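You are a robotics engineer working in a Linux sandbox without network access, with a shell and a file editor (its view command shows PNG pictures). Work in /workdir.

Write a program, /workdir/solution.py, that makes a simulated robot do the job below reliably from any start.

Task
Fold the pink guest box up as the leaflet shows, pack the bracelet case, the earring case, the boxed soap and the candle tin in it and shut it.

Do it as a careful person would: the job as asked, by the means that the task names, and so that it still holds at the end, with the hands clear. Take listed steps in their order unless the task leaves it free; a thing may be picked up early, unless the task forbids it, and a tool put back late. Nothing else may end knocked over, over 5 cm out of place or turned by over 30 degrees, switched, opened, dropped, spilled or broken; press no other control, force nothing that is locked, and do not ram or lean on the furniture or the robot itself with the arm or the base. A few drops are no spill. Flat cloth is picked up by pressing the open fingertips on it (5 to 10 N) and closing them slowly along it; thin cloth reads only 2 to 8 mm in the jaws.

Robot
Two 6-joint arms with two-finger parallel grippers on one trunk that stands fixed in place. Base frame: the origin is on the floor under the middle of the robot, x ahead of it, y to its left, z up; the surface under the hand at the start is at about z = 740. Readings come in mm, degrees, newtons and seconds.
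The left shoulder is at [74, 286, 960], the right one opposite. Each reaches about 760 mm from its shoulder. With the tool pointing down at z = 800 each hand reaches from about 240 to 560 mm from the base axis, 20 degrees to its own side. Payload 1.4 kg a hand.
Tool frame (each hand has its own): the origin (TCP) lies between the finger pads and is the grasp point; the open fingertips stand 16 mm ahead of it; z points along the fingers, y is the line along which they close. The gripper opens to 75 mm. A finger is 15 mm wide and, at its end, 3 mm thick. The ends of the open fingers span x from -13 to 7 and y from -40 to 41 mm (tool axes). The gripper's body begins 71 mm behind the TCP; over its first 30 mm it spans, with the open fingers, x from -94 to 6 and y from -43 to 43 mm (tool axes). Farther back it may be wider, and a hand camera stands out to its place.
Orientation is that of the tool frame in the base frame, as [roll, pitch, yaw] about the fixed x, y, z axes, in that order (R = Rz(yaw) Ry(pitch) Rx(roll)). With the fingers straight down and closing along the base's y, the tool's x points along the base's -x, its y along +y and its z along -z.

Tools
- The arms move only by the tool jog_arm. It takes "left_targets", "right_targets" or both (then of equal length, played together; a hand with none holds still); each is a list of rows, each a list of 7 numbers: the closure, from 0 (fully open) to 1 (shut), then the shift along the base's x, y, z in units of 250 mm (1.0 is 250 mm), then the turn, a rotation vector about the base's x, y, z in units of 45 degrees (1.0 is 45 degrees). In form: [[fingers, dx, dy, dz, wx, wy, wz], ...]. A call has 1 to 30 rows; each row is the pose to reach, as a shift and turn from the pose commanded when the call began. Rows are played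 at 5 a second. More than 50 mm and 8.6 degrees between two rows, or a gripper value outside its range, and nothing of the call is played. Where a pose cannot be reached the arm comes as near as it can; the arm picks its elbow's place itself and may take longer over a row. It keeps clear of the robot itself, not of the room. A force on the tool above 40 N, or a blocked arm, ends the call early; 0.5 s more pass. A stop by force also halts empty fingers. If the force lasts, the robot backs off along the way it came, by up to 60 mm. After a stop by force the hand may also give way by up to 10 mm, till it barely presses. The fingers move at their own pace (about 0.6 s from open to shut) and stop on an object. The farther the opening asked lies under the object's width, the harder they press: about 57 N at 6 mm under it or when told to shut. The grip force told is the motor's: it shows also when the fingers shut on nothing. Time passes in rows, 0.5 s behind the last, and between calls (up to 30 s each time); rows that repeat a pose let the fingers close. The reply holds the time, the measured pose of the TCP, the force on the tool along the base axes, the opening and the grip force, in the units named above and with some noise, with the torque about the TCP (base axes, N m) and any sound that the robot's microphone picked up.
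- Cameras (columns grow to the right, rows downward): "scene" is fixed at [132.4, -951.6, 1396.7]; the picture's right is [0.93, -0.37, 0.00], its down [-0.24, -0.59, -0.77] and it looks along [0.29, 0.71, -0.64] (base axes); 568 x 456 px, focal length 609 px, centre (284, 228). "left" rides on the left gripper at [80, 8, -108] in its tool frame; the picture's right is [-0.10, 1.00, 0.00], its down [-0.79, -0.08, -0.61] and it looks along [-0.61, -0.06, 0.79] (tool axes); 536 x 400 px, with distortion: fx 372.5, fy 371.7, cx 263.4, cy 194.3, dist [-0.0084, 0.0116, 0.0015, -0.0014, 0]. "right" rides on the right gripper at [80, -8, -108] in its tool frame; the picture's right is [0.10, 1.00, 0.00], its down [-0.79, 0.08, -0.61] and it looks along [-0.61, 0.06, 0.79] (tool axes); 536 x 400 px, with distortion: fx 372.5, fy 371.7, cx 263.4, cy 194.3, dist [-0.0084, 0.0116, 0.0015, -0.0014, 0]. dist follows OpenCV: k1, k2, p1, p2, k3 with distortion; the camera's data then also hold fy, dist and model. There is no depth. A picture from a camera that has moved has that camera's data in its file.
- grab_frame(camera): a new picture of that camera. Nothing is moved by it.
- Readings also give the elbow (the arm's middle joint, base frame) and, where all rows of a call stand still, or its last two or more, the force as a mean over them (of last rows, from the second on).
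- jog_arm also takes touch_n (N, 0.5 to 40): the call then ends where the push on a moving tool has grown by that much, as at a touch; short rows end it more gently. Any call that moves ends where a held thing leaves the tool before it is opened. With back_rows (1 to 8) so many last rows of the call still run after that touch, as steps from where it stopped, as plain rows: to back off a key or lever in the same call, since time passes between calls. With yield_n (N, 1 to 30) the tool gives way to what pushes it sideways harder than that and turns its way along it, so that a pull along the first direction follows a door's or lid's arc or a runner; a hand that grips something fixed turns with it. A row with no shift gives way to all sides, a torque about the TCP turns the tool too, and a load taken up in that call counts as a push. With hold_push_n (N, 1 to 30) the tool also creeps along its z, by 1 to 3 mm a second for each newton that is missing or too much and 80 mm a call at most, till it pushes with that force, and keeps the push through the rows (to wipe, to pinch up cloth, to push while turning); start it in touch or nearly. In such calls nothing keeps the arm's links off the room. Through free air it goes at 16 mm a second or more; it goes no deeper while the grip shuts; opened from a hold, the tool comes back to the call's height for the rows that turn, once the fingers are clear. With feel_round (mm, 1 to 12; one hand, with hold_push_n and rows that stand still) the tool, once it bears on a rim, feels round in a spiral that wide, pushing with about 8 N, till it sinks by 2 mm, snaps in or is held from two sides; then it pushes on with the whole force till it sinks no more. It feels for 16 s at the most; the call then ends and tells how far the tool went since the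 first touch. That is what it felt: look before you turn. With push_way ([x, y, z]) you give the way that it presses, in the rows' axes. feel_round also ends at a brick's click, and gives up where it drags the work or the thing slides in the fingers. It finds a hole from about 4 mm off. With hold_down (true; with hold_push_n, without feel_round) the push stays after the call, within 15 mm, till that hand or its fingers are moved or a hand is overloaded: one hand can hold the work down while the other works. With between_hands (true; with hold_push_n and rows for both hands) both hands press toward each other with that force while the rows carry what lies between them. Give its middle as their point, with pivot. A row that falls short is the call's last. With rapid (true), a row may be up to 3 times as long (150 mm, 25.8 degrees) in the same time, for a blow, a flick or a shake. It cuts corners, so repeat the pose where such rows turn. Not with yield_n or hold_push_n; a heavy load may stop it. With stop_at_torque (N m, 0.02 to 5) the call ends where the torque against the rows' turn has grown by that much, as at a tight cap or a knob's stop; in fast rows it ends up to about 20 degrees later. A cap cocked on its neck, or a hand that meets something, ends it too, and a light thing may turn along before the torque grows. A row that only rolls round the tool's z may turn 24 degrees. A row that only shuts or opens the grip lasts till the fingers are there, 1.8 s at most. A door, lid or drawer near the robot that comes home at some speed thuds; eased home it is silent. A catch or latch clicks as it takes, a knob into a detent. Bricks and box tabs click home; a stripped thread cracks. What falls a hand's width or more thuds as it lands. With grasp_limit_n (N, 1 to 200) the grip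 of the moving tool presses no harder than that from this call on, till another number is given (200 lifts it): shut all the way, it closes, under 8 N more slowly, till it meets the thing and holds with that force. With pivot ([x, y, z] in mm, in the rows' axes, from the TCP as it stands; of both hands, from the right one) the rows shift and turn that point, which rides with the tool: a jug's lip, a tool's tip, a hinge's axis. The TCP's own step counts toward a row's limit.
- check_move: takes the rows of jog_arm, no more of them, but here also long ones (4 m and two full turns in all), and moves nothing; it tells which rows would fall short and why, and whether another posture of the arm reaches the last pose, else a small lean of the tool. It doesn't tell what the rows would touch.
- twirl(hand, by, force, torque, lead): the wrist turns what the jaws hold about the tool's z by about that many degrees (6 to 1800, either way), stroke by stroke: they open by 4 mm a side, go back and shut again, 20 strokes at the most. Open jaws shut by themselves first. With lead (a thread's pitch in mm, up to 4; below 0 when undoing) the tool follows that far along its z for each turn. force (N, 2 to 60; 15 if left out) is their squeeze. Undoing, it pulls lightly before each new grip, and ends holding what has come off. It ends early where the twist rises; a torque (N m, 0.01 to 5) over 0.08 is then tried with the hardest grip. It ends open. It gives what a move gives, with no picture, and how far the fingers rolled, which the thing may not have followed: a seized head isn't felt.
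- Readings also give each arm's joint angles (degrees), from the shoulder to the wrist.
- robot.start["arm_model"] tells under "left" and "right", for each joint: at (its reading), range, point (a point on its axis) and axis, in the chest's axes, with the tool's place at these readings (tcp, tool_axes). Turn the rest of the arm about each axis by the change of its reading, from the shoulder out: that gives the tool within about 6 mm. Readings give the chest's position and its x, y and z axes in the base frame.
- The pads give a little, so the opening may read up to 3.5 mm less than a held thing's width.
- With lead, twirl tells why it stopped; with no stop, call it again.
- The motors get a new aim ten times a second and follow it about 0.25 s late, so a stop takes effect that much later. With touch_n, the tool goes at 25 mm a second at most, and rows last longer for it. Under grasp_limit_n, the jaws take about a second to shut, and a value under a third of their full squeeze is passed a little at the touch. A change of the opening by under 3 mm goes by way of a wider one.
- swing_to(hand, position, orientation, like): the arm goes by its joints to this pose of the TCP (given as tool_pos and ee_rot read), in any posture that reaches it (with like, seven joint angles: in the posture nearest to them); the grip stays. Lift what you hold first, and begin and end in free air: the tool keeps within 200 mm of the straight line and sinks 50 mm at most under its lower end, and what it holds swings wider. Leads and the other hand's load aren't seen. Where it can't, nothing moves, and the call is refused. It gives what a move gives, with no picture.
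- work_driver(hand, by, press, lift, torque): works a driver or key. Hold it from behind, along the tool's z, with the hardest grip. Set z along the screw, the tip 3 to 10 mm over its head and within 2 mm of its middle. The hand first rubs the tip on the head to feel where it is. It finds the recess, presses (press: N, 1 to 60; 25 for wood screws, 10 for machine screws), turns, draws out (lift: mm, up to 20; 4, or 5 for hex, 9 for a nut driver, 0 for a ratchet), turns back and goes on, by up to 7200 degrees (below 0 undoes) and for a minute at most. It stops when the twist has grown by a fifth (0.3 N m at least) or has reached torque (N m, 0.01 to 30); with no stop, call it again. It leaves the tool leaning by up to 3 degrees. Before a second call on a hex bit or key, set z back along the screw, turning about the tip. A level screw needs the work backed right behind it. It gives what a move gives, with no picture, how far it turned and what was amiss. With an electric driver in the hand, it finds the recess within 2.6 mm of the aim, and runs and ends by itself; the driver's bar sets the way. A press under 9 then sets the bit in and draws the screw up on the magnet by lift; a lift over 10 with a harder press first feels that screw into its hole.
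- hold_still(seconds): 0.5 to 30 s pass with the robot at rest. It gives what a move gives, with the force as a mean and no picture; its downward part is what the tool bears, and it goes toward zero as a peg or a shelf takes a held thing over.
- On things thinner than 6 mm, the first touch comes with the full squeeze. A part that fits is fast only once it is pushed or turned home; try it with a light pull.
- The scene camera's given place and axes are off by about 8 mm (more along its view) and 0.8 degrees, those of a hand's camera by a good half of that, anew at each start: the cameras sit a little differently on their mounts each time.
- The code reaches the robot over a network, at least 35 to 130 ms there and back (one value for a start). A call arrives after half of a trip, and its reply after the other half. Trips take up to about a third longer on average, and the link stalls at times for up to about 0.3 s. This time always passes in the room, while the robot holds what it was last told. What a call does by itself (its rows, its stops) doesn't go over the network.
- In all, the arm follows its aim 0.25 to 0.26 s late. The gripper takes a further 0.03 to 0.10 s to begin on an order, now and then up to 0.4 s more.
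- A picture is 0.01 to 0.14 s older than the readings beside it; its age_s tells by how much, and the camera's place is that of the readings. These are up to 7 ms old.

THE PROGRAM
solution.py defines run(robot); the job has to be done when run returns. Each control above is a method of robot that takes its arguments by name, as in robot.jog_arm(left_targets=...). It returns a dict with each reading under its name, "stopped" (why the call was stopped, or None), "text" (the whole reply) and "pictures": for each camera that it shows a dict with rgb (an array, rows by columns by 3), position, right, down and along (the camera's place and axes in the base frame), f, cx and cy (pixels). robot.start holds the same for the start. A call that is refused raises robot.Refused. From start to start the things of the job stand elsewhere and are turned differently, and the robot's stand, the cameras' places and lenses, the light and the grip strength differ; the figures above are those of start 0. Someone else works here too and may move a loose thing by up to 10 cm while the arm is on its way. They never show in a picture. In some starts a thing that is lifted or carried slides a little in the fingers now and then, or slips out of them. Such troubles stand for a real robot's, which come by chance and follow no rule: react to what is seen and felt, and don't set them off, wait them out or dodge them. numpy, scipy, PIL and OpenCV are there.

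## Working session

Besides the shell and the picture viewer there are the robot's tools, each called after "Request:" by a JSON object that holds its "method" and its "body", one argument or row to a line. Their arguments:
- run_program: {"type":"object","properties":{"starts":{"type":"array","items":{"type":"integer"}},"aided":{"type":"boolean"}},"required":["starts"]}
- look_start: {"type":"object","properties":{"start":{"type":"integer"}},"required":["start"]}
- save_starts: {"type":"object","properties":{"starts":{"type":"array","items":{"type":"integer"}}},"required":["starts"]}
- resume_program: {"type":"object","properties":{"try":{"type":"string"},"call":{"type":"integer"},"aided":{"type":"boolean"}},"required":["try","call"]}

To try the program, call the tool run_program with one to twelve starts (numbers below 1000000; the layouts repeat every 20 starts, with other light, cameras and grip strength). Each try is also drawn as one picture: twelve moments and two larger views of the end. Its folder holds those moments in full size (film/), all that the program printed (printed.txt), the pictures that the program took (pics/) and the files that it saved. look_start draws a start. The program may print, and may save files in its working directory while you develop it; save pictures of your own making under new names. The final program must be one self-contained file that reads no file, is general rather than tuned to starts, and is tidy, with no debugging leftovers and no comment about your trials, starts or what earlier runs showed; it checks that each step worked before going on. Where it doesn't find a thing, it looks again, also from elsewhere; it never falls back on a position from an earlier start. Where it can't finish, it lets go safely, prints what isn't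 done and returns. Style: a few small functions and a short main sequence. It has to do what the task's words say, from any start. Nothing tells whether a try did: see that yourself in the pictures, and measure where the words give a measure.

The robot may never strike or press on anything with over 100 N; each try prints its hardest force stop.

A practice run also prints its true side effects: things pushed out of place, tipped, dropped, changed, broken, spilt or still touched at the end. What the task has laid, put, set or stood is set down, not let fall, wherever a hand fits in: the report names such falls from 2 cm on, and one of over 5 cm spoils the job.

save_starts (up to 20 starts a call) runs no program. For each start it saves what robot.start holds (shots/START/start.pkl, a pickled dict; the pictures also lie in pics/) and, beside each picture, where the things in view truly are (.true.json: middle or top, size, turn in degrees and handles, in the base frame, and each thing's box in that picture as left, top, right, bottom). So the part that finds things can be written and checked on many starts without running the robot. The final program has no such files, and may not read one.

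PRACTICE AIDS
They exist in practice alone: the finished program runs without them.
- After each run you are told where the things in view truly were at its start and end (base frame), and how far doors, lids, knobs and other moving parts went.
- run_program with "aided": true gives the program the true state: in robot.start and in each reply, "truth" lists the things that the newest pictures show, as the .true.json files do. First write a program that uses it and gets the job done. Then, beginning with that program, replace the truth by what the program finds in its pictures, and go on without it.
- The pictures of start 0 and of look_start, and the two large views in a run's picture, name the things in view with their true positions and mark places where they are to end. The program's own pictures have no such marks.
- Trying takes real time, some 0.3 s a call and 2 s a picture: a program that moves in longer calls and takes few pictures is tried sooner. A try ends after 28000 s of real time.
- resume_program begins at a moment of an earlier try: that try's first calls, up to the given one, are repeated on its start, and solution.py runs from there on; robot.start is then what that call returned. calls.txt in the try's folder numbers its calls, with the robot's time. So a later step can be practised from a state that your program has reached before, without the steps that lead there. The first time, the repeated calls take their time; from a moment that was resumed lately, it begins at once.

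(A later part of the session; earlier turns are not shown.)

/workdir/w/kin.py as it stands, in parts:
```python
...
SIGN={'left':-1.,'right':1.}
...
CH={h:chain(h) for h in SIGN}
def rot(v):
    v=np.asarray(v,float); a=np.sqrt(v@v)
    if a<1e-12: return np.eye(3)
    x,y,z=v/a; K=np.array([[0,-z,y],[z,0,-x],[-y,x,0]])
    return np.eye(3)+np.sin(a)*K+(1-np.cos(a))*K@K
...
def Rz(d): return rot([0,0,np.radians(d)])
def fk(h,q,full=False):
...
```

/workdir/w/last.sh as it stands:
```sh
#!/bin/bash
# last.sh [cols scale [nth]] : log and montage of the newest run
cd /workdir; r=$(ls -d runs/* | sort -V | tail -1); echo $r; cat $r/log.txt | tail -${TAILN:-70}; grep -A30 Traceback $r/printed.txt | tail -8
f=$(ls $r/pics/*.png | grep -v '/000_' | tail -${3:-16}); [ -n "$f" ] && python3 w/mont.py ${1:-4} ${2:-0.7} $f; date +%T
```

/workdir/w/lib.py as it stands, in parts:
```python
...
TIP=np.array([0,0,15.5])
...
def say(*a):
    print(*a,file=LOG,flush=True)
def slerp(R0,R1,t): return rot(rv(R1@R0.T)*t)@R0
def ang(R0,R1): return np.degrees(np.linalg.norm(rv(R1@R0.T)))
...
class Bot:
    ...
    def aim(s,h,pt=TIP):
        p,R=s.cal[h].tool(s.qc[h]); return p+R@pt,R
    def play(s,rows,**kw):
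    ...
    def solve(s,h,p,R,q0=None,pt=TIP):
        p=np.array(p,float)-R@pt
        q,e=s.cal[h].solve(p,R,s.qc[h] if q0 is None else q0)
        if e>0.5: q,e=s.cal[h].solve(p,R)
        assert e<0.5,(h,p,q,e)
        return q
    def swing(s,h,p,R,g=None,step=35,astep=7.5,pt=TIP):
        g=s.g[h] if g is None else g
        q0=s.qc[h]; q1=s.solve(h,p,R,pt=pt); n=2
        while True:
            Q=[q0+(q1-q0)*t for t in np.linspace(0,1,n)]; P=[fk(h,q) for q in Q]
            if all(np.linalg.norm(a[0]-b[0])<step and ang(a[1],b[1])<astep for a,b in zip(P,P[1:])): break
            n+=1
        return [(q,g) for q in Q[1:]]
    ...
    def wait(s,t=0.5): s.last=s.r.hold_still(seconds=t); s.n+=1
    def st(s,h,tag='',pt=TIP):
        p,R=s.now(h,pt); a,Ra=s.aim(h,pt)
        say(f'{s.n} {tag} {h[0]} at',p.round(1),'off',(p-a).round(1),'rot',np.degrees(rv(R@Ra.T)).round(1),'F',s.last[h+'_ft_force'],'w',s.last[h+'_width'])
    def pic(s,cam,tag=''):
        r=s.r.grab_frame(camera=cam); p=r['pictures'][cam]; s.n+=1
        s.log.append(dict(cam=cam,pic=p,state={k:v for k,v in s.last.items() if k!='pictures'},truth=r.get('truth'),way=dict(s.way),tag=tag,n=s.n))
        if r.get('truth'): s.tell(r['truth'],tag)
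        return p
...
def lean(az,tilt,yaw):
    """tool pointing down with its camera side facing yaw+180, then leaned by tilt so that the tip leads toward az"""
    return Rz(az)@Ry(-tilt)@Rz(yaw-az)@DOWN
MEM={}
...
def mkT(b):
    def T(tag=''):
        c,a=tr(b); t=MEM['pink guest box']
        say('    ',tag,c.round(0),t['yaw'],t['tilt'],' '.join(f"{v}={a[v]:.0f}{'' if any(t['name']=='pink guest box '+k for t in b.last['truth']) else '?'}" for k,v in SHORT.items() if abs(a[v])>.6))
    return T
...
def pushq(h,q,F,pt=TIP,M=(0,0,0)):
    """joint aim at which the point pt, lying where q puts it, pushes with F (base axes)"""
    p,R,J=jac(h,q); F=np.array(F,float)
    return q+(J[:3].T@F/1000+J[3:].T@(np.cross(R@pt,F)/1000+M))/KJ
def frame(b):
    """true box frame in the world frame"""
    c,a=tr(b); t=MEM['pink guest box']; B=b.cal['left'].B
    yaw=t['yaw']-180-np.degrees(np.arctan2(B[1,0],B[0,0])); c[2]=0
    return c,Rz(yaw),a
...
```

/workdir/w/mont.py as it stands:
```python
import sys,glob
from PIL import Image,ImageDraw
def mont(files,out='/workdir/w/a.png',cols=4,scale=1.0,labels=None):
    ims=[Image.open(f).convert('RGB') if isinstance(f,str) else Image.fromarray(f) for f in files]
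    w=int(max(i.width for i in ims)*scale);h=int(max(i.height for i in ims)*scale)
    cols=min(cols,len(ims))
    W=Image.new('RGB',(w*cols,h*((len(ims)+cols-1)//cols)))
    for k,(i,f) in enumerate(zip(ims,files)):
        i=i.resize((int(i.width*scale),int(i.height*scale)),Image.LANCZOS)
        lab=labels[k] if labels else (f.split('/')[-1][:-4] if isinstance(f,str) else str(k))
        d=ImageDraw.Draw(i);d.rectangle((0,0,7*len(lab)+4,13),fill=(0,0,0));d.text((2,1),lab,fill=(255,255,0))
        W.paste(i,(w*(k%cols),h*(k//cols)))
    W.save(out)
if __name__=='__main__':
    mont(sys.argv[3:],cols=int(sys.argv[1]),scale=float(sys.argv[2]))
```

```bash
cd /workdir; w/last.sh
```

```text
runs/024_start17
3  l at [-21.4 113.4  -0.4] off [ 31.6 -27.3  28. ] rot [-5.6 -5.8 -0.1] F [-3.5, 1.1, 16.5] w 52.8
      [ 0.  0. -2.] 180.0 0 
6 shut r at [106.2 -67.3  -5.1] off [18.7  5.5 45.4] rot [ 0.7 -3.7 -0.4] F [1.9, 0.6, 17.1] w 67.0
      [ 0.  0. -2.] 180.0 0 
7 top r at [ 86.5 -68.1   6.5] off [51.3 28.6 48.1] rot [  4.  -12.5   0.3] F [-1.2, 0.9, 18.1] w 38.9
     top [ 0.  0. -2.] 180.0 0 Sf=7
     eased [ 0.  0. -2.] 180.0 0 Sf=7
     set [ 0.  0. -2.] 180.0 0 Sf=7
13 shut r at [104.8 -64.   -5.1] off [17.7  8.8 45.3] rot [ 0.7 -3.8  0. ] F [1.1, 2.0, 15.8] w 67.8
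      [ 0.  0. -2.] 180.0 0 Sf=7
14 top r at [ 99.4 -63.5  11.6] off [64.2 33.  52.9] rot [  5.3 -14.9   0.3] F [5.5, 0.5, 11.9] w 53.4
     top [ 0.  0. -2.] 180.0 0 Sf=46
     eased [ 0.  0. -2.] 180.0 0 Sf=29
     set [ 0.  0. -2.] 180.0 0 Sf=22
20 130 r at [ 57.4 -43.9  27.9] off [41.6 10.1 10.3] rot [ 2.7 -8.6  0.4] F [4.8, 1.3, 1.2] w 0.0
     top [-1. -1. -2.] 180.0 0 Sf=135 Efn=1
21 130 r at [126.6 -37.9  24.8] off [-3.1  2.1  2. ] rot [ 0.1  0.1 -0. ] F [-5.6, -2.9, 1.5] w 0.0
     set [-1. -1. -2.] 180.0 0 Sf=70 Efn=1 Eff=-1
22 150 r at [ 50.2 -45.1  29.2] off [40.2 12.3 24.6] rot [ 3.3 -8.   0.1] F [2.9, 0.1, 8.6] w 0.0
     top [-1. -1. -2.] 180.0 0 Sf=139 Efn=1 Eff=-5 Ebf=-5
23 150 r at [122.5 -38.9  28.7] off [-1.3  2.2  1.6] rot [ 0.2 -0.1  0.1] F [-5.6, -0.8, -0.5] w 0.0
     set [-1. -1. -2.] 180.0 0 Sf=77 Efn=1 Eff=-1 Ebf=-1
24 172 r at [ 64.9 -40.7  16.3] off [47.4 16.5 26.9] rot [ 3.8 -9.4 -0.3] F [4.9, 0.5, 7.2] w 0.0
     top [-1. -1. -2.] 180.0 0 Sf=138 Efn=1 Eff=-7 Ebf=-7
25 172 r at [117.5 -39.4  33.4] off [-0.3  1.6  2.4] rot [ 0.2 -0.1 -0.1] F [-4.0, -1.5, 0.8] w 0.0
     set [-1. -1. -2.] 180.0 0 Sf=80 Efn=1 Eff=-1 Ebf=-1
26 172 r at [ 63.9 -40.3  16.6] off [46.4 16.8 27.2] rot [ 4.  -9.2  0.1] F [3.1, 0.7, 6.8] w 0.0
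     top [-1. -1. -2.] 180.0 0 Sf=139 Efn=1 Eff=-8 Ebf=-8
     held [-1. -1. -2.] 179.0 0 Sf=139 Efn=1 Eff=-7 Ebf=-7
28 172 r at [116.2 -39.1  32.6] off [-1.6  1.9  1.6] rot [ 0.2 -0.1  0. ] F [-3.5, -1.2, 0.0] w 0.0
     set [-1. -1. -2.] 179.0 0 Sf=82 Efn=1 Eff=-1 Ebf=-1
29 172 r at [ 65.5 -41.3  14.9] off [48.7 16.6 25.4] rot [ 3.9 -9.5 -0.1] F [3.7, 0.3, 7.5] w 0.0
     top [-2. -1. -2.] 179.0 0 Sf=139 Efn=1 Eff=-8 Ebf=-7
     held [-2. -1. -2.] 179.0 0 Sf=139 Efn=1 Eff=-7 Ebf=-7
31 172 r at [116.  -41.2  33.1] off [-1.1  1.9  2.1] rot [ 0.1 -0.1 -0.1] F [-8.2, -2.6, 1.1] w 0.0
     set [-2. -1. -2.] 179.0 0 Sf=82 Efn=1 Eff=-1 Ebf=-1
      [-2. -1. -2.] 179.0 0 Sf=82 Efn=1 Eff=-1 Ebf=-1
33  TRUE box [-2. -1. -2.] yaw 179.0 tilt 0 Sn=0.0 Sf=81.9 Efn=1.2 Eff=-1.3 Ebf=-1.3 F=-0.0 T=0.4 I=-0.0 B=0.0
17:37:08
```

```bash
cd /workdir; cat > w/fold.py <<'E'
from lib import *
UP=np.array([0,0,1.]); Z3=np.zeros(3)
OTHER={'left':'right','right':'left'}
def V(*a): return np.array(a,float)
class Short(Exception): pass
class Rob(Bot):
    """keeps the intended pose and push of each hand's tip"""
    def __init__(s,robot,cal):
        super().__init__(robot,cal); s.T=mkT(s); s.P={}
        for h in SIGN: s.rest(h)
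    def rest(s,h): s.P[h]=(*s.aim(h),Z3,0.)
    def split(s,h,rows,k=1):
        out=[]; q0=s.qc[h]; g0=s.g[h]
        for q,g in rows:
            a,c=fk(h,q0),fk(h,q); n=int(max(np.linalg.norm(a[0]-c[0])/42/k,ang(a[1],c[1])/7.8/k))+1
            out+=[(q0+(q-q0)*t,g) for t in np.arange(1,n+1)/n]; q0=q
        return out
    def rows(s,h,goals,step=12,astep=7):
        p0,R0,F0,o0=s.P[h]; g0=s.g[h]; q=s.qc[h]; rows=[]
        for w in goals:
            p=np.array(w.get('p',p0),float); R=w.get('R',R0); F=np.array(w.get('F',F0),float); g=w.get('g',g0); o=w.get('o',o0)
            n=w.get('n') or max(1,int(np.ceil(max(np.linalg.norm(p-p0)/step,ang(R0,R)/astep,np.linalg.norm(F-F0)/6)-1e-3)))
            for t in np.arange(1,n+1)/n:
                q=s.solve(h,p0+(p-p0)*t,slerp(R0,R,t),q)
                rows.append((pushq(h,q,F0+(F-F0)*t,TIP+[0,o0+(o-o0)*t,0]),g0+(g-g0)*t))
            p0,R0,F0,g0,o0=p,R,F,g,o
        s.P[h]=(p0,R0,F0,o0)
        return rows
    def run(s,rows,**kw):
        s.play({h:s.split(h,v,2.8 if kw.get('rapid') else 1) for h,v in rows.items()},**kw)
        if s.last['stopped'] or 'out of reach' in s.last['text']: raise Short()
    def do(s,h,*goals,step=12,astep=7,**kw): s.run({h:s.rows(h,goals,step,astep)},**kw)
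    def flyrows(s,h,p,R,g=None,top=90):
        p0=s.P[h][0]; rows=[]; qc=s.qc[h]
        if p0[2]<top-1 or s.P[h][2].any():
            rows=s.rows(h,([dict(F=Z3)] if s.P[h][2].any() else [])+[dict(p=[p0[0],p0[1],max(top,p0[2])])],25); s.qc[h]=rows[-1][0]
        p=np.array(p,float); hi=V(p[0],p[1],max(top,p[2]))
        rows+=s.swing(h,hi,R,g,step=42); s.qc[h]=rows[-1][0]; s.P[h]=(hi,R,Z3,0.); g0=s.g[h]; s.g[h]=rows[-1][1]
        if p[2]<top: rows+=s.rows(h,[dict(p=p)],20)
        s.qc[h]=qc; s.g[h]=g0
        return rows
    def fly(s,h,p,R,g=None,top=90,**kw): s.run({h:s.flyrows(h,p,R,g,top)},**kw)
    def box(s):
        s.c,s.B,s.a=frame(s); s.yaw=np.degrees(np.arctan2(s.B[1,0],s.B[0,0]))
    def W(s,*p): return s.c+s.B@np.array(p,float)
    def save(s): super().save(); pickle.dump((s.P,MEM),open('P.pkl','wb'))
    def load(s,run):
        super().load(run); s.P,m=pickle.load(open(f'/workdir/runs/{run}/P.pkl','rb')); MEM.update(m)
def hold(b,h,p,R,N=20,g=1,top=90):
    b.fly(h,p+[0,0,12],R,g,top); b.do(h,dict(p=p,n=2),dict(F=-UP*N,n=3)); b.st(h,'hold')
def flick(b,h,O,u,L,yaw,th0=0,tmax=33,N=18,P=13):
    ax=np.cross(u,UP); R0=lean(0,0,yaw); s=-np.sign(R0[:,1]@u)
    ext=L*np.cos(np.radians(th0)); d=min(67-ext,20); w=ext+d; I=O-u*d
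    def at(z,tau,w,N,g,n=1):
        R=rot(ax*np.radians(tau))@R0
        return dict(p=I+UP*z-R[:,1]*s*w/2,R=R,F=-UP*N,o=s*(w/2-6.5*(tau<0)),g=g,n=n)
    a=at(15+th0,-2.5,75,0,0); b.fly(h,a['p'],a['R'],0)
    b.do(h,at(0,-2.5,75,0,0,3),at(0,-2.5,75,N,0,3))
    b.run({h:[(q,1) for q,g in b.rows(h,[at(0,-2.5,w,N,1)]*3)]},grasp_limit_n=P); b.st(h,'shut')
    w=min(w,b.last[h+'_width'])
    b.do(h,*[at(0,t,w-t/8,N,1) for t in np.linspace(-2.5,tmax,4)[1:]],rapid=True); b.st(h,'top'); b.T('top')
    w=b.last[h+'_width']
    b.do(h,at(0,tmax-10,w+2,N,1,2),at(0,tmax-18,75,N,0,3),at(0,5,75,0,0,3)); b.T('set')
def sweep(b,h,O,u,L,R,th0,top,k=1.,hold=4):
    """the outer finger's pad pushes the panel over"""
    s=np.sign(R[:,1]@u)
    def at(th,f=1.,out=0):
        t=np.radians(th); d=u*np.cos(t)+UP*np.sin(t); n=UP*np.cos(t)-u*np.sin(t); m=np.clip((th-70)/40,0,1)
        deep=min(L*np.sin(np.radians(th0))+2+max(0,th-th0)*.12,12)
        p=O-UP*1.5+(L*d-UP*deep)*(1-m)+m*((L-10)*d-1.5*n)+u*out
        Fn=k*(1.0+th/26); F=n*Fn-d*np.interp(th,[0,30,70,100],[7,5,2,0])
        return dict(p=p-R[:,1]*s*37.5,R=R,F=F*f,o=s*37.5,g=0,n=1)
    a=at(th0,0,7)
    if np.linalg.norm(b.P[h][0][:2]-a['p'][:2])>30: b.fly(h,a['p']+UP*12,R,0)
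    b.do(h,{**a,'n':3},at(th0,0),{**at(th0),'n':3},at(th0)); b.st(h,'load'); b.T()
    b.do(h,*[at(t) for t in np.arange(th0,60,4)]); b.st(h,60); b.T()
    b.do(h,*[at(t) for t in np.linspace(62,top,int((top-62)/7))]); b.st(h,top); b.T('top')
    b.wait(hold); b.T('held'); t0=top*.5
    b.do(h,*[at(t,(t-t0)/(top-t0)) for t in np.linspace(top,t0,8)]); b.T('set')
def ear(b,h,sx,sy,top=152,r=36):
    b.box(); O=b.W(sx*88,sy*88,33); turn=sx*sy; best=None
    def at(e,y0):
        d=b.B@Rz(turn*e)@V(0,sy,0); return dict(p=O+d*r,R=lean(0,0,b.yaw+y0+turn*e))
    for y0 in (90,-90,270,-270):
        for e0 in range(0,50,5):
            try:
                qs=[b.solve(h,**at(e,y0),q0=None) for e in (e0,(e0+top)/2,top)]
            except AssertionError: continue
            if max(abs(q[5]) for q in qs)<114 and abs(qs[0][5]-qs[2][5])<200 and abs(qs[0][5]-qs[1][5])<110:
                if best is None or e0<best[1]: best=(y0,e0)
                break
    y0,e0=best; say('ear',best)
    a=at(e0,y0); p=at(0,y0)['p']+b.B@V(sx*4,0,0); b.fly(h,p,a['R'],.4)
    b.do(h,{**a,'g':1,'n':3},dict(n=1),grasp_limit_n=20); b.st(h,'pinch'); b.T()
    b.do(h,*[{**at(e,y0),'n':1} for e in np.linspace(e0,top,int((top-e0)/7.5)+2)[1:]]); b.st(h,'top'); b.T('top')
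    b.wait(3.5)
    b.do(h,*[{**at(e,y0),'n':1} for e in np.linspace(top,90,10)[1:]],dict(g=.7,n=1),dict(n=1)); b.T('set')
E
cat > solution.py <<'E'
import sys; sys.path.insert(0,'/workdir/w')
from fold import *
def run(robot):
    C=pickle.load(open('/workdir/w/C.pkl','rb')); b=Rob(robot,{h:C['003_start17',h] for h in SIGN}); b.box()
    try:
        b.fly('right',[100,-200,150],lean(0,65,0),0); b.pic('right')
        b.fly('right',[90,-80,120],lean(0,0,90),0)
        hold(b,'left',b.W(0,115,0),lean(-90,20,-90),g=.3)
        for sx,k in ((1,'Sf'),(-1,'Sn')):
            b.box(); u=b.B@V(sx,0,0)
            flick(b,'right',b.W(sx*86.5,-62,0),u,53.4,b.yaw+90); b.box()
            sweep(b,'right',b.W(sx*86.5,-62,0),u,53.4,lean(0,0,b.yaw+90),b.a[k],142)
        b.pic('scene')
        for sx in (1,-1): ear(b,'right',sx,-1)
        b.pic('scene')
        b.fly('left',b.W(0,180,120),lean(0,0,0)); b.box()
        hold(b,'right',b.W(0,-62,0),lean(90,20,0))
        for sx in (1,-1): ear(b,'left',sx,1)
        b.fly('left',b.W(0,180,120),lean(0,0,0)); b.T()
        b.pic('scene'); b.pic('left')
    finally: b.save()
E
python3 w/dry.py 17; grep ear /tmp/runs/log.txt
```

```text
dry ok
ear (90, 0)
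ear (-90, 5)
ear (-90, 0)
ear (90, 15)
```

Request:
{"method": "run_program", "body": {
  "starts": [17],
  "aided": true
}}

```text
start 17: the program crashed; ended at 38 s after 16 calls; force stops 0; side effects: guest box front is still touched; picture: runs/025_start17/film.png
truly, at the start (base frame, mm): pink guest box middle [348.0, -28.0, 750.0], turned 180.0 degrees; bracelet case middle [478.0, 340.0, 760.0], turned 69.0 degrees; pink guest box inside top [348.0, -30.0, 752.0], turned 180.0 degrees; earring case middle [278.0, 437.0, 753.0], turned -94.0 degrees; boxed soap middle [210.0, 180.0, 760.0], turned 60.0 degrees; candle tin middle [366.0, -557.0, 753.0], turned 57.0 degrees; pink guest box inner wall middle [348.0, 149.0, 750.0], turned to 0.0 degrees (shut 90.0, open 0.0); pink guest box wall top middle [348.0, 120.0, 750.0], turned to -0.0 degrees (shut 90.0, open 0.0); pink guest box front wall middle [348.0, 90.0, 750.0], turned to -0.0 degrees (shut 90.0, open 0.0); pink guest box lid flap middle [348.0, -368.0, 750.0], turned to 0.0 degrees (shut 90.0, open 0.0); pink guest box right front ear middle [235.0, 89.0, 750.0], turned to -0.0 degrees (shut 90.0, open 0.0); pink guest box left front ear middle [461.0, 89.0, 750.0], turned to -0.0 degrees (shut 90.0, open 0.0); pink guest box right lid wing middle [245.0, -263.0, 750.0], turned to 0.0 degrees (shut 90.0, open 0.0); pink guest box lid middle [348.0, -260.0, 750.0], turned to 0.0 degrees (shut 90.0, open 0.0); pink guest box right side middle [235.0, -28.0, 750.0], turned to 0.0 degrees (shut 90.0, open 0.0); packing board middle [348.0, -50.0, 744.0], turned -90.0 degrees
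truly, at the end (base frame, mm): pink guest box middle [346.0, -29.0, 750.0], turned 180.0 degrees; bracelet case middle [478.0, 340.0, 760.0], turned 69.0 degrees; pink guest box inside top [346.0, -30.0, 752.0], turned 180.0 degrees; earring case middle [278.0, 437.0, 753.0], turned -94.0 degrees; boxed soap middle [210.0, 180.0, 760.0], turned 60.0 degrees; candle tin middle [366.0, -557.0, 753.0], turned 57.0 degrees; pink guest box front wall middle [347.0, 90.0, 750.0], turned to -0.1 degrees (shut 90.0, open 0.0); pink guest box wall top middle [348.0, 120.0, 750.0], turned to 0.5 degrees (shut 90.0, open 0.0); pink guest box inner wall middle [348.0, 149.0, 751.0], turned to -0.0 degrees (shut 90.0, open 0.0); pink guest box right back ear middle [232.0, -145.0, 751.0], turned to 0.1 degrees (shut 90.0, open 0.0); pink guest box right side middle [233.0, -28.0, 751.0], turned to 0.0 degrees (shut 90.0, open 0.0); pink guest box left front ear middle [439.0, 88.0, 776.0], turned to -1.1 degrees (shut 90.0, open 0.0); pink guest box right front ear middle [234.0, 90.0, 751.0], turned to 1.3 degrees (shut 90.0, open 0.0); packing board middle [348.0, -50.0, 744.0], turned -90.0 degrees; pink guest box back wall middle [345.0, -147.0, 751.0], turned to 0.0 degrees (shut 90.0, open 0.0); pink guest box left side middle [438.0, -29.0, 777.0], turned to 79.8 degrees (shut 90.0, open 0.0)
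truly, parts that move: pink guest box inner wall turns from 90 (shut) to 0 (open) degrees: 0 at the start, 0 to 0 on the way, -0 at the end; pink guest box wall top turns from 90 (shut) to 0 (open) degrees: -0 at the start, -0 to 0.5 on the way, 0.5 at the end; pink guest box front wall turns from 90 (shut) to 0 (open) degrees: -0 at the start, -0.1 to 1.6 on the way, -0.1 at the end; pink guest box lid flap turns from 90 (shut) to 0 (open) degrees: 0 at the start, 0 to 0 on the way, 0 at the end; pink guest box right front ear turns from 90 (shut) to 0 (open) degrees: -0 at the start, -0 to 1.5 on the way, 1.3 at the end; pink guest box left front ear turns from 90 (shut) to 0 (open) degrees: -0 at the start, -5.2 to -0 on the way, -1.1 at the end; pink guest box right lid wing turns from 90 (shut) to 0 (open) degrees: 0 at the start, 0 to 0 on the way, -0 at the end; pink guest box lid turns from 90 (shut) to 0 (open) degrees: 0 at the start, 0 to 0 on the way, 0 at the end
Traceback (most recent call last):
  File "solution.py", line 11, in run
    flick(b,'right',b.W(sx*86.5,-62,0),u,53.4,b.yaw+90); b.box()
    ~~~~~^^^^^^^^^^^^^^^^^^^^^^^^^^^^^^^^^^^^^^^^^^^^^^
  File "/workdir/w/fold.py", line 57, in flick
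    a=at(15+th0,-2.5,75,0,0); b.fly(h,a['p'],a['R'],0)
                              ~~~~~^^^^^^^^^^^^^^^^^^^
  File "/workdir/w/fold.py", line 42, in fly
    def fly(s,h,p,R,g=None,top=90,**kw): s.run({h:s.flyrows(h,p,R,g,top)},**kw)
                                         ~~~~~^^^^^^^^^^^^^^^^^^^^^^^^^^^^^^^^^
  File "/workdir/w/fold.py", line 31, in run
    if s.last['stopped'] or 'out of reach' in s.last['text']: raise Short()
                                                              ^^^^^^^^^^^^^
fold.Short
```

```bash
cd /workdir; w/last.sh 3 0.9
```

```text
runs/025_start17
2  TRUE box [ 0.  0. -2.] yaw 180.0 tilt 0 Sf=0.0 Ebf=0.0 F=-0.0 T=-0.0 I=0.0 B=-0.0 L=0.0 Wn=0.0 Wf=0.0 P=0.0
5 hold l at [ -0.8 117.2  -1. ] off [ 42.6 -34.7  35.6] rot [-7.3 -7.9 -0. ] F [-0.2, 2.1, 20.2] w 52.9
8 shut r at [106.6 -63.5  -5.3] off [17.9  6.6 46. ] rot [ 0.8 -4.  -0.3] F [5.3, 3.3, 15.8] w 64.4
9 top r at [ 94.7 -64.9  10.9] off [57.8 29.2 54. ] rot [  4.  -13.4   0.1] F [1.9, 2.2, 14.0] w 54.7
     top [ 0.  0. -2.] 180.0 0 Sf=12
     set [ 0.  0. -2.] 180.0 0 Sf=12
11 load r at [ 98.2 -61.1  -0.9] off [42.1  9.7  7.3] rot [ 3.2 -8.7  0.5] F [0.3, -2.1, 1.9] w 75.0
      [ 0.  0. -2.] 180.0 0 Sf=13
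12 60 r at [ 87.1 -61.1  24.5] off [40.   7.5 -0.1] rot [ 2.4 -7.6  0.7] F [7.7, 0.8, -1.7] w 75.0
      [-1.  0.  1.] 180.0 2 Sf=39 Efn=2 F=2 B=-2
13 142 r at [ 12.8 -62.4  27. ] off [34.9 11.4 14.1] rot [ 1.9 -7.4  0.6] F [5.1, 2.2, 8.0] w 75.0
     top [-1. -1. -2.] 180.0 0 Sf=138 Efn=1 Eff=-3 Ebf=-3
     held [-2. -1. -2.] 180.0 0 Sf=138 Efn=1 Eff=-5 Ebf=-5
     set [-2. -1. -2.] 180.0 0 Sf=80 Efn=1 Eff=-1 Ebf=-1
   ! 16 ["right hand out of reach, approached as far as the arm can: row 11 (row 11: the arm would meet the robot's body; short by 9.0 mm and 0.0 degrees)"]
                              ~~~~~^^^^^^^^^^^^^^^^^^^
  File "/workdir/w/fold.py", line 42, in fly
    def fly(s,h,p,R,g=None,top=90,**kw): s.run({h:s.flyrows(h,p,R,g,top)},**kw)
                                         ~~~~~^^^^^^^^^^^^^^^^^^^^^^^^^^^^^^^^^
  File "/workdir/w/fold.py", line 31, in run
    if s.last['stopped'] or 'out of reach' in s.last['text']: raise Short()
                                                              ^^^^^^^^^^^^^
fold.Short
17:47:32
```

```bash
cd /workdir; cat runs/006_start17/solution.py; cat w/t8.py; python3 -c "
import pickle
P=pickle.load(open('runs/006_start17/probe.pkl','rb')); print(type(P),len(P)); print(str(P[0])[:1500] if isinstance(P,list) else P.keys())"; cat runs/025_start17/printed.txt | head -5
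```

```text
import sys; sys.path.insert(0,'/workdir/w')
from lib import *
def run(robot):
    C=pickle.load(open('/workdir/w/C.pkl','rb')); b=Bot(robot,{h:C['003_start17',h] for h in SIGN}); rng=np.random.default_rng(0); out=[]
    def probe(h,q1):
        q0=b.qc[h]; Q=[q0+(q1-q0)*t for t in np.linspace(0,1,31)[1:]]; p0,R0=b.cmd[h]
        rows=[[b.g[h],*((fk(h,q)[0]-p0)/250).tolist(),*(rv(fk(h,q)[1]@R0.T)/(np.pi/4)).tolist()] for q in Q]
        try: r=robot.check_move(**{h+'_targets':rows})
        except robot.Refused as e: say('refused',e); return
        out.append(dict(h=h,Q=Q,qc=dict(b.qc),g=dict(b.g),text=r['text']))
    def rand(h,c,d):
        while True:
            p=np.array(c)+rng.uniform(-1,1,3)*d
            az=np.degrees(np.arctan2(p[1]+300*SIGN[h],p[0]-60))
            R=lean(rng.uniform(-180,180),rng.uniform(0,55),az+rng.uniform(-115,115))
            q,e=ik(h,p,R)
            if e<.1 and (q>LO+3).all() and (q<HI-3).all() and q[2]>15: return q
    b.play({'left':b.swing('left',[0,450,200],DOWN,1),'right':b.swing('right',[60,-150,130],lean(30,10,30),1)})
    for i in range(150): probe('right',rand('right',[190,-150,790],[70,220,30]))
    for k in range(12):
        q=rand('left',[420,-30,830],[60,60,15]); p,R=b.cal['left'].tool(q)
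        b.to('right',[60,-330,130],lean(0,10,0),k%2); b.to('left',p,R,(k//2)%2,pt=np.zeros(3))
        if 'out of reach' in b.last['text']: b.sync('left')
        for i in range(35): probe('right',rand('right',fk('left',q)[0],[100,70,50]))
    pickle.dump(out,open('probe.pkl','wb'))
import sys; sys.path.insert(0,'w')
from kin import *; import pickle,glob,re
from scipy.optimize import least_squares
O=pickle.load(open('runs/006_start17/probe.pkl','rb'))
def frames(h,q):
    ax,pt,tcp=CH[h]; R=np.eye(3); t=np.zeros(3); F=[]
    for a,p,x in zip(ax,pt,np.radians(q-[0,0,0,0,90,0])):
        M=rot(a*x); t=t+R@(p-M@p); R=R@M; F.append((R,R@p+t))
    F.append((R,R@tcp+t)); return F
# capsules: frame, a, b, ra, rb, follows finger
CAP=[(6,(0,3,11),(-2,13,-52),5,12,1),(6,(-2,3,9),(-55,10,-45),5,10,1),(6,(-80,8,-60),(-5,12,-58),10,12,1),
 (6,(-12,28,-80),(-76,28,-80),18,18,2),(6,(-44,0,-95),(-44,0,-160),32,32,0),(6,(80,0,-108),(10,0,-115),20,8,0),
 (4,(-40,0,0),(10,0,0),32,32,0),(3,(0,-10,0),(0,10,0),35,35,0),(2,(-60,0,40),(-60,0,245),30,30,0),(2,(0,-15,0),(0,15,0),42,42,0),(1,(0,0,0),(0,0,264),32,32,0)]
X0=np.array([[*a,*b,ra,rb] for f,a,b,ra,rb,k in CAP],float)
def balls(F,g,X):
    P=[];Rr=[];I=[]
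    for i,((f,_,_,_,_,k),x) in enumerate(zip(CAP,X)):
        t=np.linspace(0,1,6)[:,None]; p=x[:3]+(x[3:6]-x[:3])*t; r=x[6]+(x[7]-x[6])*t[:,0]
        if k==1: p=p+[0,37.5*(1-g),0]
        if k: p=np.vstack([p,p*[1,-1,1]]); r=np.r_[r,r]
        P.append(p@F[f][0].T+F[f][1]);Rr.append(r);I+=[i]*len(r)
    return np.vstack(P),np.concatenate(Rr),np.array(I)
S=[]
for o in O:
    m=re.search(r'\(row (\d+): ([^;]*);',o['text'])
    if not m: S.append(('ok',frames('right',o['Q'][-1]),frames('left',o['qc']['left']),o['g'])); continue
    k=int(m[1])-1
    if k<1: continue
    S.append(('body' if 'body' in m[2] else 'arm',frames('right',(o['Q'][k]+o['Q'][k-1])/2),frames('left',o['qc']['left']),o['g']))
def dist(s,X,pl):
    P,r,I=balls(s[1],s[3]['right'],X)
    d=np.c_[P[:,0]-pl[0],abs(P[:,2]-(pl[1]+pl[2])/2)-(pl[1]-pl[2])/2]; db=np.linalg.norm(np.maximum(d,0),axis=1)+np.minimum(d.max(1),0)-r; db[I==10]=999
    P2,r2,I2=balls(s[2],s[3]['left'],X); da=np.linalg.norm(P[:,None]-P2,axis=2)-r[:,None]-r2; i,j=np.unravel_index(da.argmin(),da.shape)
    return db.min(),da.min(),I[db.argmin()],(I[i],I2[j])
import collections
def report(X,pl):
    B=collections.defaultdict(list)
    for s in S:
        db,da,i,ij=dist(s,X,pl)
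        if s[0]=='body': B['body',int(i)].append(db)
        elif s[0]=='arm': B['arm',tuple(sorted(map(int,ij)))].append(da)
        else: B['okb',0].append(db);B['oka',0].append(da)
    for k in sorted(B):
        if len(B[k])>3: print(k,len(B[k]),np.percentile(B[k],[0,10,50,90,100]).round(0))
pl0=np.array([155,868,805.])
report(X0,pl0)
def res(v):
    X=X0+v[:X0.size].reshape(X0.shape); pl=pl0+v[-4:-1]; m=v[-1]+10; out=[]
    for s in S:
        db,da,_,_=dist(s,X,pl); out.append(db-m if s[0]=='body' else da-m if s[0]=='arm' else min(0,min(db,da)-m))
    return np.r_[np.array(out)/3,v[:-4]/6,v[-4:]/20]
v=least_squares(res,np.zeros(X0.size+4),loss='soft_l1',max_nfev=8,diff_step=None).x
X=X0+v[:X0.size].reshape(X0.shape); print(X.round(0),pl0+v[-4:-1],v[-1]+10); report(X,pl0+v[-4:-1])
<class 'list'> 570
{'h': 'right', 'Q': [array([ 19.41260409,  21.71099512,  97.83734729,  50.27815488,
        86.08204208, -12.84784249]), array([ 19.50094664,  22.37345501,  98.66469714,  50.64243303,
        85.83085626, -15.69906911]), array([ 19.58928919,  23.03591491,  99.492047  ,  51.00671118,
        85.57967044, -18.55029572]), array([ 19.67763174,  23.6983748 , 100.31939685,  51.37098932,
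        85.32848462, -21.40152233]), array([ 19.76597428,  24.36083469, 101.1467467 ,  51.73526747,
        85.0772988 , -24.25274895]), array([ 19.85431683,  25.02329458, 101.97409655,  52.09954562,
        84.82611298, -27.10397556]), array([ 19.94265938,  25.68575448, 102.80144641,  52.46382376,
        84.57492716, -29.95520218]), array([ 20.03100193,  26.34821437, 103.62879626,  52.82810191,
        84.32374134, -32.80642879]), array([ 20.11934448,  27.01067426, 104.45614611,  53.19238006,
        84.07255552, -35.6576554 ]), array([ 20.20768702,  27.67313415, 105.28349597,  53.55665821,
        83.8213697 , -38.50888202]), array([ 20.29602957,  28.33559404, 106.11084582,  53.92093635,
        83.57018388, -41.36010863]), array([ 20.38437212,  28.99805394, 106.93819567,  54.2852145 ,
        83.31899806, -44.21133525]), array([ 20.47271467,  29.66051383, 107.76554552,  54.64949265,
        83.06781224, -47.06256186]), array([ 20.56105722,  30.32297372, 108.59289538,  55.01377079,
        82.81662642, -49.91378847]), array([ 20.64939976,  30.98543361, 109.42024523,  55.37804894,
        82.56544
Traceback (most recent call last):
```

```bash
cd /workdir; ls runs/025_start17/pics; python3 -c "
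import cv2,glob
f=sorted(glob.glob('runs/025_start17/pics/*right.png'))[-1]
a=cv2.imread(f); cv2.imwrite('w/a.png',cv2.resize(a,None,fx=2.2,fy=2.2,interpolation=cv2.INTER_CUBIC))"
```

```text
000_left.json
000_left.png
000_right.json
000_right.png
000_scene.json
000_scene.png
002_right.json
002_right.png
```

View /workdir/w/a.png

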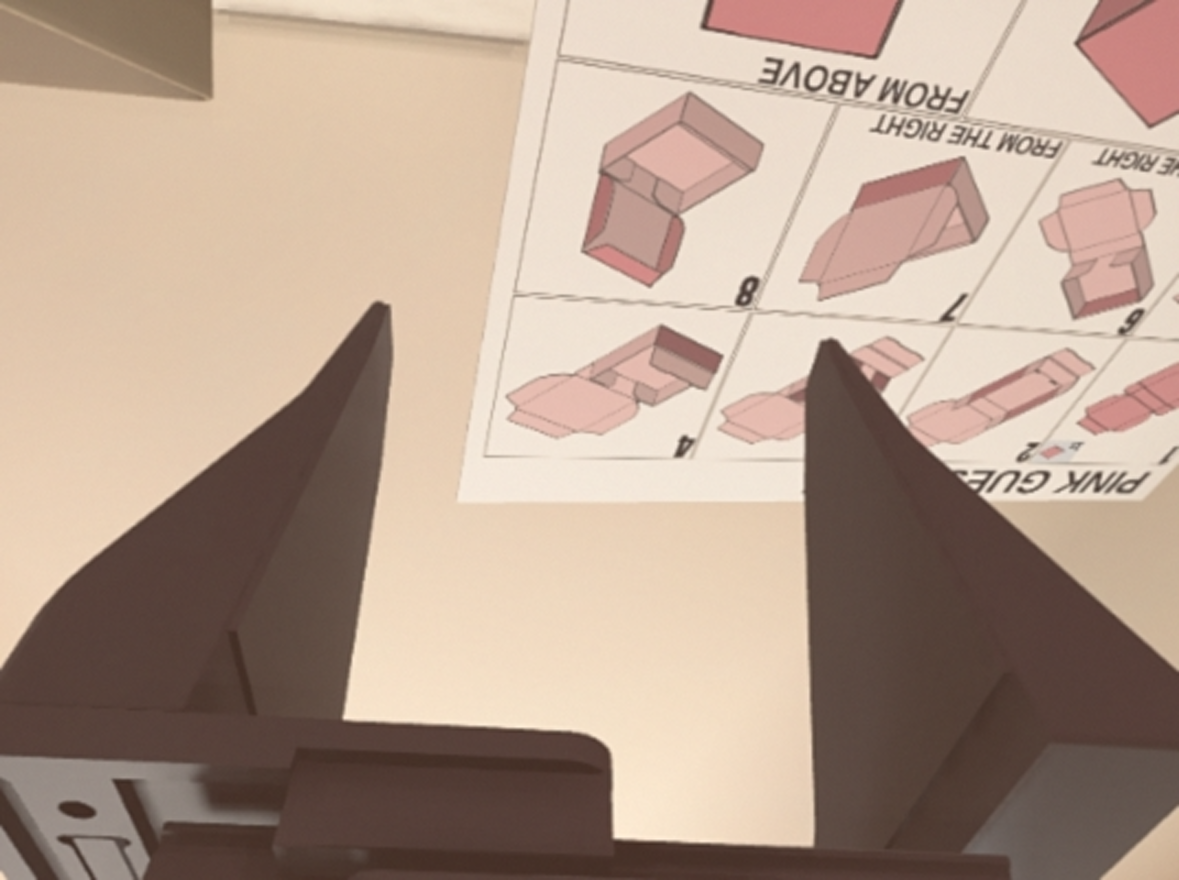

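```bash
cd /workdir; cat > w/t11.py <<'E'
import sys; sys.path.insert(0,'w')
from kin import *; import pickle,glob,re,collections
from scipy.optimize import least_squares
O=sum([pickle.load(open(f,'rb')) for f in glob.glob('runs/*/probe.pkl')],[])
def frames(h,q):
    ax,pt,tcp=CH[h]; R=np.eye(3); t=np.zeros(3); F=[]
    for a,p,x in zip(ax,pt,np.radians(q-[0,0,0,0,90,0])):
        M=rot(a*x); t=t+R@(p-M@p); R=R@M; F.append(np.c_[R,R@p+t])
    F.append(np.c_[R,R@tcp+t]); return np.array(F)
S=[]
for o in O:
    m=re.search(r'\(row (\d+): ([^;]*);',o['text'])
    L=frames('left',o['qc']['left']); g=[o['g']['right'],o['g']['left']]
    if not m:
        S.append((0,frames('right',o['Q'][-1]),L,g)); continue
    k=int(m[1])-1
    if k<1: continue
    if 'body' not in m[2] and 'arm' not in m[2].replace('the arm',''): continue
    S.append((1 if 'body' in m[2] else 2,frames('right',(o['Q'][k]+o['Q'][k-1])/2),L,g))
K=np.array([s[0] for s in S]); FR=np.array([s[1] for s in S]); FL=np.array([s[2] for s in S]); G=np.array([s[3] for s in S])
print(np.bincount(K))
# frame, xyz, r, mode (0 plain, 1 finger mirrored, 2 mirrored)
SP=[(6,0,3,10,7,1),(6,-8,6,-15,11,1),(6,-2,10,-45,12,1),(6,-35,8,-35,10,1),(6,-65,10,-58,13,1),(6,-25,10,-60,14,1),
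(6,-10,28,-85,17,2),(6,-78,28,-85,17,2),(6,-44,28,-85,20,2),(6,-44,0,-115,36,0),(6,-44,0,-150,34,0),(6,80,0,-112,26,0),(6,35,0,-115,14,0),
(4,-30,0,0,34,0),(4,15,0,0,34,0),(3,0,0,0,38,0),(2,-60,0,200,32,0),(2,-60,0,150,32,0),(2,-60,0,100,32,0),(2,-60,0,50,32,0),(2,0,0,0,45,0)]
X0=np.array([s[1:5] for s in SP],float); idx=[];sg=[]
for i,s in enumerate(SP):
    idx+=[i]*(2 if s[5] else 1); sg+=[1,-1] if s[5] else [1]
idx=np.array(idx); sg=np.array(sg); fr=np.array([SP[i][0] for i in idx]); fing=np.array([SP[i][5]==1 for i in idx])
def balls(F,g,X):
    p=np.repeat(X[idx,:3][None],len(F),0); p[:,:,1]=(p[:,:,1]+fing*37.5*(1-g[:,None]))*sg
    return np.einsum('nkij,nkj->nki',F[:,fr,:,:3],p)+F[:,fr,:,3]
N=len(S); ar=np.arange(N)
def ev(v):
    X=X0+v[:-3].reshape(X0.shape); pl=pl0+v[-3:]; r=X[idx,3]; P=balls(FR,G[:,0],X); Q=balls(FL,G[:,1],X)
    c=P.copy(); c[...,0]=np.minimum(c[...,0],pl[0]); c[...,2]=c[...,2].clip(pl[2],pl[1]); d=P-c; n=np.linalg.norm(d,axis=2)+1e-6; db=n-r; i=db.argmin(1); nb=d[ar,i]/n[ar,i,None]; db=db[ar,i]
    D=np.sqrt(np.maximum((P**2).sum(2)[:,:,None]+(Q**2).sum(2)[:,None]-2*P@Q.transpose(0,2,1),1e-6))-r[:,None]-r; a,b=np.unravel_index(D.reshape(N,-1).argmin(1),D.shape[1:]); da=D[ar,a,b]; na=P[ar,a]-Q[ar,b]; na/=np.linalg.norm(na,axis=1)[:,None]
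    useb=(K==1)|((K==0)&(db<da)); e=np.where(useb,db,da)-8; act=(K>0)|(e<0); J=np.zeros((N,len(v)))
    def add(n,F,k,u):
        l=F[n,fr[k],:,:3].T@u; l[1]*=sg[k]; J[n,4*idx[k]:4*idx[k]+3]+=l; J[n,4*idx[k]+3]-=1
    for n in np.where(act)[0]:
        if useb[n]:
            add(n,FR,i[n],nb[n]); J[n,-3]=-nb[n,0]; J[n,-2]=-max(nb[n,2],0); J[n,-1]=-min(nb[n,2],0)
        else: add(n,FR,a[n],na[n]); add(n,FL,b[n],-na[n])
    return e*act,J,idx[i],idx[a],idx[b]
pl0=np.array([160,868,800.]); v=np.zeros(X0.size+3); sd=np.r_[np.tile([8,8,8,5],len(SP)),20,20,20]
for it in range(60):
    e,J,i,a,b=ev(v); w=1/(4+e**2/4)
    v-=0.5*np.linalg.solve(J.T@(J*w[:,None])+np.diag(1/sd**2.),J.T@(w*e)+v/sd**2)
X=X0+v[:-3].reshape(X0.shape)
for k,s in enumerate(SP): print(s,X[k].round(0),((K==1)&(i==k)).sum(),((K==2)&((a==k)|(b==k))).sum())
print(pl0+v[-3:])
for k in range(3): print(k,np.percentile(e[K==k],[0,2,10,50,90,98,100]).round(1))
pickle.dump(([(s[0],*x,s[5]) for s,x in zip(SP,X.round(0))],pl0+v[-3:]),open('w/balls.pkl','wb'))
E
time python3 w/t11.py
```

```text
[175  82 313]Traceback (most recent call last):
  File "/workdir/w/t11.py", line 48, in <module>
    e,J,i,a,b=ev(v); w=1/(4+e**2/4)
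              ~~^^^
  File "/workdir/w/t11.py", line 35, in ev
    X=X0+v[:-3].reshape(X0.shape); pl=pl0+v[-3:]; r=X[idx,3]; P=balls(FR,G[:,0],X); Q=balls(FL,G[:,1],X)
                                                                ~~~~~^^^^^^^^^^^^^
  File "/workdir/w/t11.py", line 32, in balls
    return np.einsum('nkij,nkj->nki',F[:,fr,:,:3],p)+F[:,fr,:,3]
           ~~~~~~~~~~~~~~~~~~~~~~~~~~~~~~~~~~~~~~~~~^~~~~~~~~~~~
ValueError: operands could not be broadcast together with shapes (570,30,3) (30,570,3) 

real	0m2.386s
user	0m1.637s
sys	0m0.310s
```

```bash
cd /workdir; sed -i 's/F\[:,fr,:,:3\],p)+F\[:,fr,:,3\]/F[:,fr][...,:3],p)+F[:,fr][...,3]/' w/t11.py; time python3 w/t11.py
```

```text
[175  82 313]
(6, 0, 3, 10, 7, 1) [ 6.  4. 13. -1.] 10 3
(6, -8, 6, -15, 11, 1) [ -5.  17. -13.   0.] 3 7
(6, -2, 10, -45, 12, 1) [  2.  17. -45.   2.] 8 11
(6, -35, 8, -35, 10, 1) [-24.  14. -34.   0.] 0 10
(6, -65, 10, -58, 13, 1) [-69.  15. -47.   4.] 11 57
(6, -25, 10, -60, 14, 1) [-23.  21. -67.  -1.] 0 12
(6, -10, 28, -85, 17, 2) [  1.  32. -76.   3.] 16 26
(6, -78, 28, -85, 17, 2) [-83.  35. -83.   5.] 14 87
(6, -44, 28, -85, 20, 2) [-40.  37. -86.   4.] 2 36
(6, -44, 0, -115, 36, 0) [ -39.   -2. -137.   22.] 2 15
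(6, -44, 0, -150, 34, 0) [ -46.   -8. -152.   29.] 0 16
(6, 80, 0, -112, 26, 0) [  90.   -5. -118.    1.] 13 28
(6, 35, 0, -115, 14, 0) [  35.   -7. -111.    5.] 2 13
(4, -30, 0, 0, 34, 0) [-60.  -7.  -1.  34.] 1 183
(4, 15, 0, 0, 34, 0) [-1. -4. -9. 31.] 0 28
(3, 0, 0, 0, 38, 0) [10. -4. 11. 43.] 0 16
(2, -60, 0, 200, 32, 0) [-60.   0. 200.  32.] 0 0
(2, -60, 0, 150, 32, 0) [-51.  -2. 144.  35.] 0 2
(2, -60, 0, 100, 32, 0) [-58.  -3. 100.  34.] 0 1
(2, -60, 0, 50, 32, 0) [-60.   0.  50.  32.] 0 0
(2, 0, 0, 0, 45, 0) [ 0.  0.  0. 45.] 0 0
[154.49 861.17 784.47]
0 [-9.2 -5.4 -0.2  0.   0.   0.   0. ]
1 [-10.9  -7.4  -3.9  -0.2   4.8   9.   20.3]
2 [-12.7  -9.4  -5.    0.    6.   10.   13.2]
real	0m4.693s
user	0m7.426s
sys	0m0.435s
```

```bash
cd /workdir; cat > w/t12.py <<'E'
import sys; sys.path.insert(0,'w')
from lib import *
C=pickle.load(open('w/C.pkl','rb'))
for k,c in C.items():
    print(k,c.x[:12].round(1),c.x[18:].round(2))
    for p in ([-106,-62,15],[100,-62,15],[0,100,0]):
        R=lean(0,0,90*SIGN[k[1]]); q,e=c.solve(np.array(p)-R@TIP,R); pp,RR=fk(k[1],q); print('   ',p,(pp+RR@TIP-(c.c+c.B@p)).round(0),np.degrees(rv(RR@(c.B@R).T)).round(1))
L=pickle.load(open('runs/003_start17/log.pkl','rb'))
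print(len(L)); ims=[l['pic']['rgb'][...,::-1] for l in L]
ims=[cv2.resize(i,(214,160)) for i in ims]+[np.zeros((160,214,3),np.uint8)]*7
cv2.imwrite('w/a.png',np.vstack([np.hstack(ims[i*7:i*7+7]) for i in range(len(ims)//7)]))
import json
for f in ('shots/4/pics/000_scene.true.json','shots/17/pics/000_scene.true.json','shots/12/pics/000_scene.true.json'):
    d=json.load(open(f))
    for t in (d if isinstance(d,list) else d['things']):
        if 'guest box ' not in t['name']: print(t)
E
python3 w/t12.py
```

```text
('003_start17', 'right') [10.2  2.4 -1.6 -0.5 -0.6  0.2 -0.1  0.1  0.3  1.9  1.1 -0.4] [0.   0.02 0.01 0.49 0.58 0.  ]
    [-106, -62, 15] [-7. 10.  3.] [ 3.2  0.2 -0.4]
    [100, -62, 15] [-3.  7.  2.] [ 2.9 -0.9 -0.4]
    [0, 100, 0] [-7. 10.  5.] [ 3.3  0.1 -0.4]
('003_start17', 'left') [ 6.3  1.6  0.9  0.  -0.9 -0.1 -0.2  0.3 -0.3  1.  -0.4 -0.7] [0.   0.03 0.05 0.55 0.67 0.  ]
    [-106, -62, 15] [-4. -8.  5.] [-1.4 -0.1  0.7]
    [100, -62, 15] [-32.  27.  -2.] [-1.8 -1.3  0.6]
    [0, 100, 0] [-2. -5.  2.] [-0.8 -0.5  0.7]
('003_start6', 'right') [ 1.6  0.6  1.2 -0.3 -1.  -0.1 -0.   0.7 -0.9  0.5 -0.3 -3.2] [-0.    0.03  0.07  0.16  0.69  0.  ]
    [-106, -62, 15] [-3. -1.  4.] [ 0.6  0.3 -3.1]
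    [100, -62, 15] [-17.  -8.   1.] [ 0.7 -0.4 -3. ]
    [0, 100, 0] [-25. -24.   3.] [ 1.4 -0.4 -3. ]
('003_start6', 'left') [ 3.3 -9.8  1.3 -0.1 -0.8 -0.7  0.3 -0.1  0.2  1.4  3.5 -2.6] [-0.    0.06 -0.09  0.21  0.68  0.  ]
    [-106, -62, 15] [-7. -2.  3.] [-3.3  2.8  3.5]
    [100, -62, 15] [-74.  60.  -8.] [-7.1 -1.5  3.9]
    [0, 100, 0] [-5. -2.  0.] [-3.8  1.4  3.5]
44
{'name': 'pink guest box', 'centre': [282.0, -139.0, 750.0], 'size': [173.0, 183.0, 3.0], 'yaw': 180.0, 'tilt': 0, 'foot_top_z': [749.0, 752.0], 'box': [201, 250, 287, 293]}
{'name': 'bracelet case', 'centre': [315.0, 296.0, 758.0], 'size': [115.0, 40.0, 22.0], 'yaw': 128.0, 'tilt': 7, 'foot_top_z': [740.0, 776.0], 'box': [68, 203, 120, 218]}
{'name': 'earring case', 'centre': [276.0, 151.0, 762.0], 'size': [46.0, 46.0, 26.0], 'yaw': -112.0, 'tilt': 0, 'foot_top_z': [749.0, 775.0], 'box': [106, 221, 129, 235]}
{'name': 'boxed soap', 'centre': [366.0, 106.0, 760.0], 'size': [65.0, 42.0, 22.0], 'yaw': -152.0, 'tilt': 0, 'foot_top_z': [749.0, 771.0]}
{'name': 'candle tin', 'centre': [350.0, -575.0, 762.0], 'size': [54.0, 54.0, 26.0], 'yaw': 50.0, 'tilt': 0, 'foot_top_z': [749.0, 775.0], 'box': [448, 336, 490, 374]}
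{'name': 'packing board', 'centre': [282.0, -161.0, 744.0], 'size': [880.0, 310.0, 9.0], 'yaw': -90.0, 'tilt': 0, 'foot_top_z': [740.0, 749.0], 'box': [93, 205, 509, 456]}
{'name': 'pink guest box', 'centre': [348.0, -28.0, 750.0], 'size': [173.0, 183.0, 3.0], 'yaw': 180.0, 'tilt': 0, 'foot_top_z': [749.0, 752.0], 'box': [227, 226, 323, 266]}
{'name': 'bracelet case', 'centre': [478.0, 340.0, 760.0], 'size': [115.0, 40.0, 22.0], 'yaw': 69.0, 'tilt': 0, 'foot_top_z': [749.0, 771.0], 'box': [220, 162, 241, 185]}
{'name': 'earring case', 'centre': [278.0, 437.0, 753.0], 'size': [46.0, 46.0, 26.0], 'yaw': -94.0, 'tilt': 0, 'foot_top_z': [740.0, 766.0], 'box': [151, 176, 171, 193]}
{'name': 'boxed soap', 'centre': [210.0, 180.0, 760.0], 'size': [65.0, 42.0, 22.0], 'yaw': 60.0, 'tilt': 0, 'foot_top_z': [749.0, 771.0], 'box': [186, 216, 194, 224]}
{'name': 'candle tin', 'centre': [366.0, -557.0, 753.0], 'size': [54.0, 54.0, 26.0], 'yaw': 57.0, 'tilt': 0, 'foot_top_z': [740.0, 766.0], 'box': [445, 347, 477, 377]}
{'name': 'packing board', 'centre': [348.0, -50.0, 744.0], 'size': [880.0, 310.0, 9.0], 'yaw': -90.0, 'tilt': 0, 'foot_top_z': [740.0, 749.0], 'box': [159, 172, 464, 395]}
{'name': 'pink guest box', 'centre': [493.0, -57.0, 750.0], 'size': [173.0, 183.0, 3.0], 'yaw': 179.0, 'tilt': 0, 'foot_top_z': [749.0, 752.0], 'box': [221, 216, 321, 277]}
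{'name': 'bracelet case', 'centre': [379.0, 294.0, 760.0], 'size': [115.0, 40.0, 22.0], 'yaw': -4.0, 'tilt': 0, 'foot_top_z': [749.0, 771.0], 'box': [165, 167, 180, 183]}
{'name': 'earring case', 'centre': [471.0, 206.0, 762.0], 'size': [46.0, 46.0, 26.0], 'yaw': -119.0, 'tilt': 0, 'foot_top_z': [749.0, 775.0], 'box': [220, 175, 242, 194]}
{'name': 'boxed soap', 'centre': [572.0, 376.0, 757.0], 'size': [65.0, 42.0, 22.0], 'yaw': -115.0, 'tilt': 10, 'foot_top_z': [740.0, 775.0], 'box': [243, 144, 262, 158]}
{'name': 'candle tin', 'centre': [606.0, -427.0, 762.0], 'size': [54.0, 54.0, 26.0], 'yaw': -88.0, 'tilt': 0, 'foot_top_z': [749.0, 775.0], 'box': [376, 330, 408, 361]}
{'name': 'packing board', 'centre': [493.0, -78.0, 744.0], 'size': [880.0, 310.0, 9.0], 'yaw': -91.0, 'tilt': 0, 'foot_top_z': [740.0, 749.0], 'box': [171, 152, 435, 432]}
```

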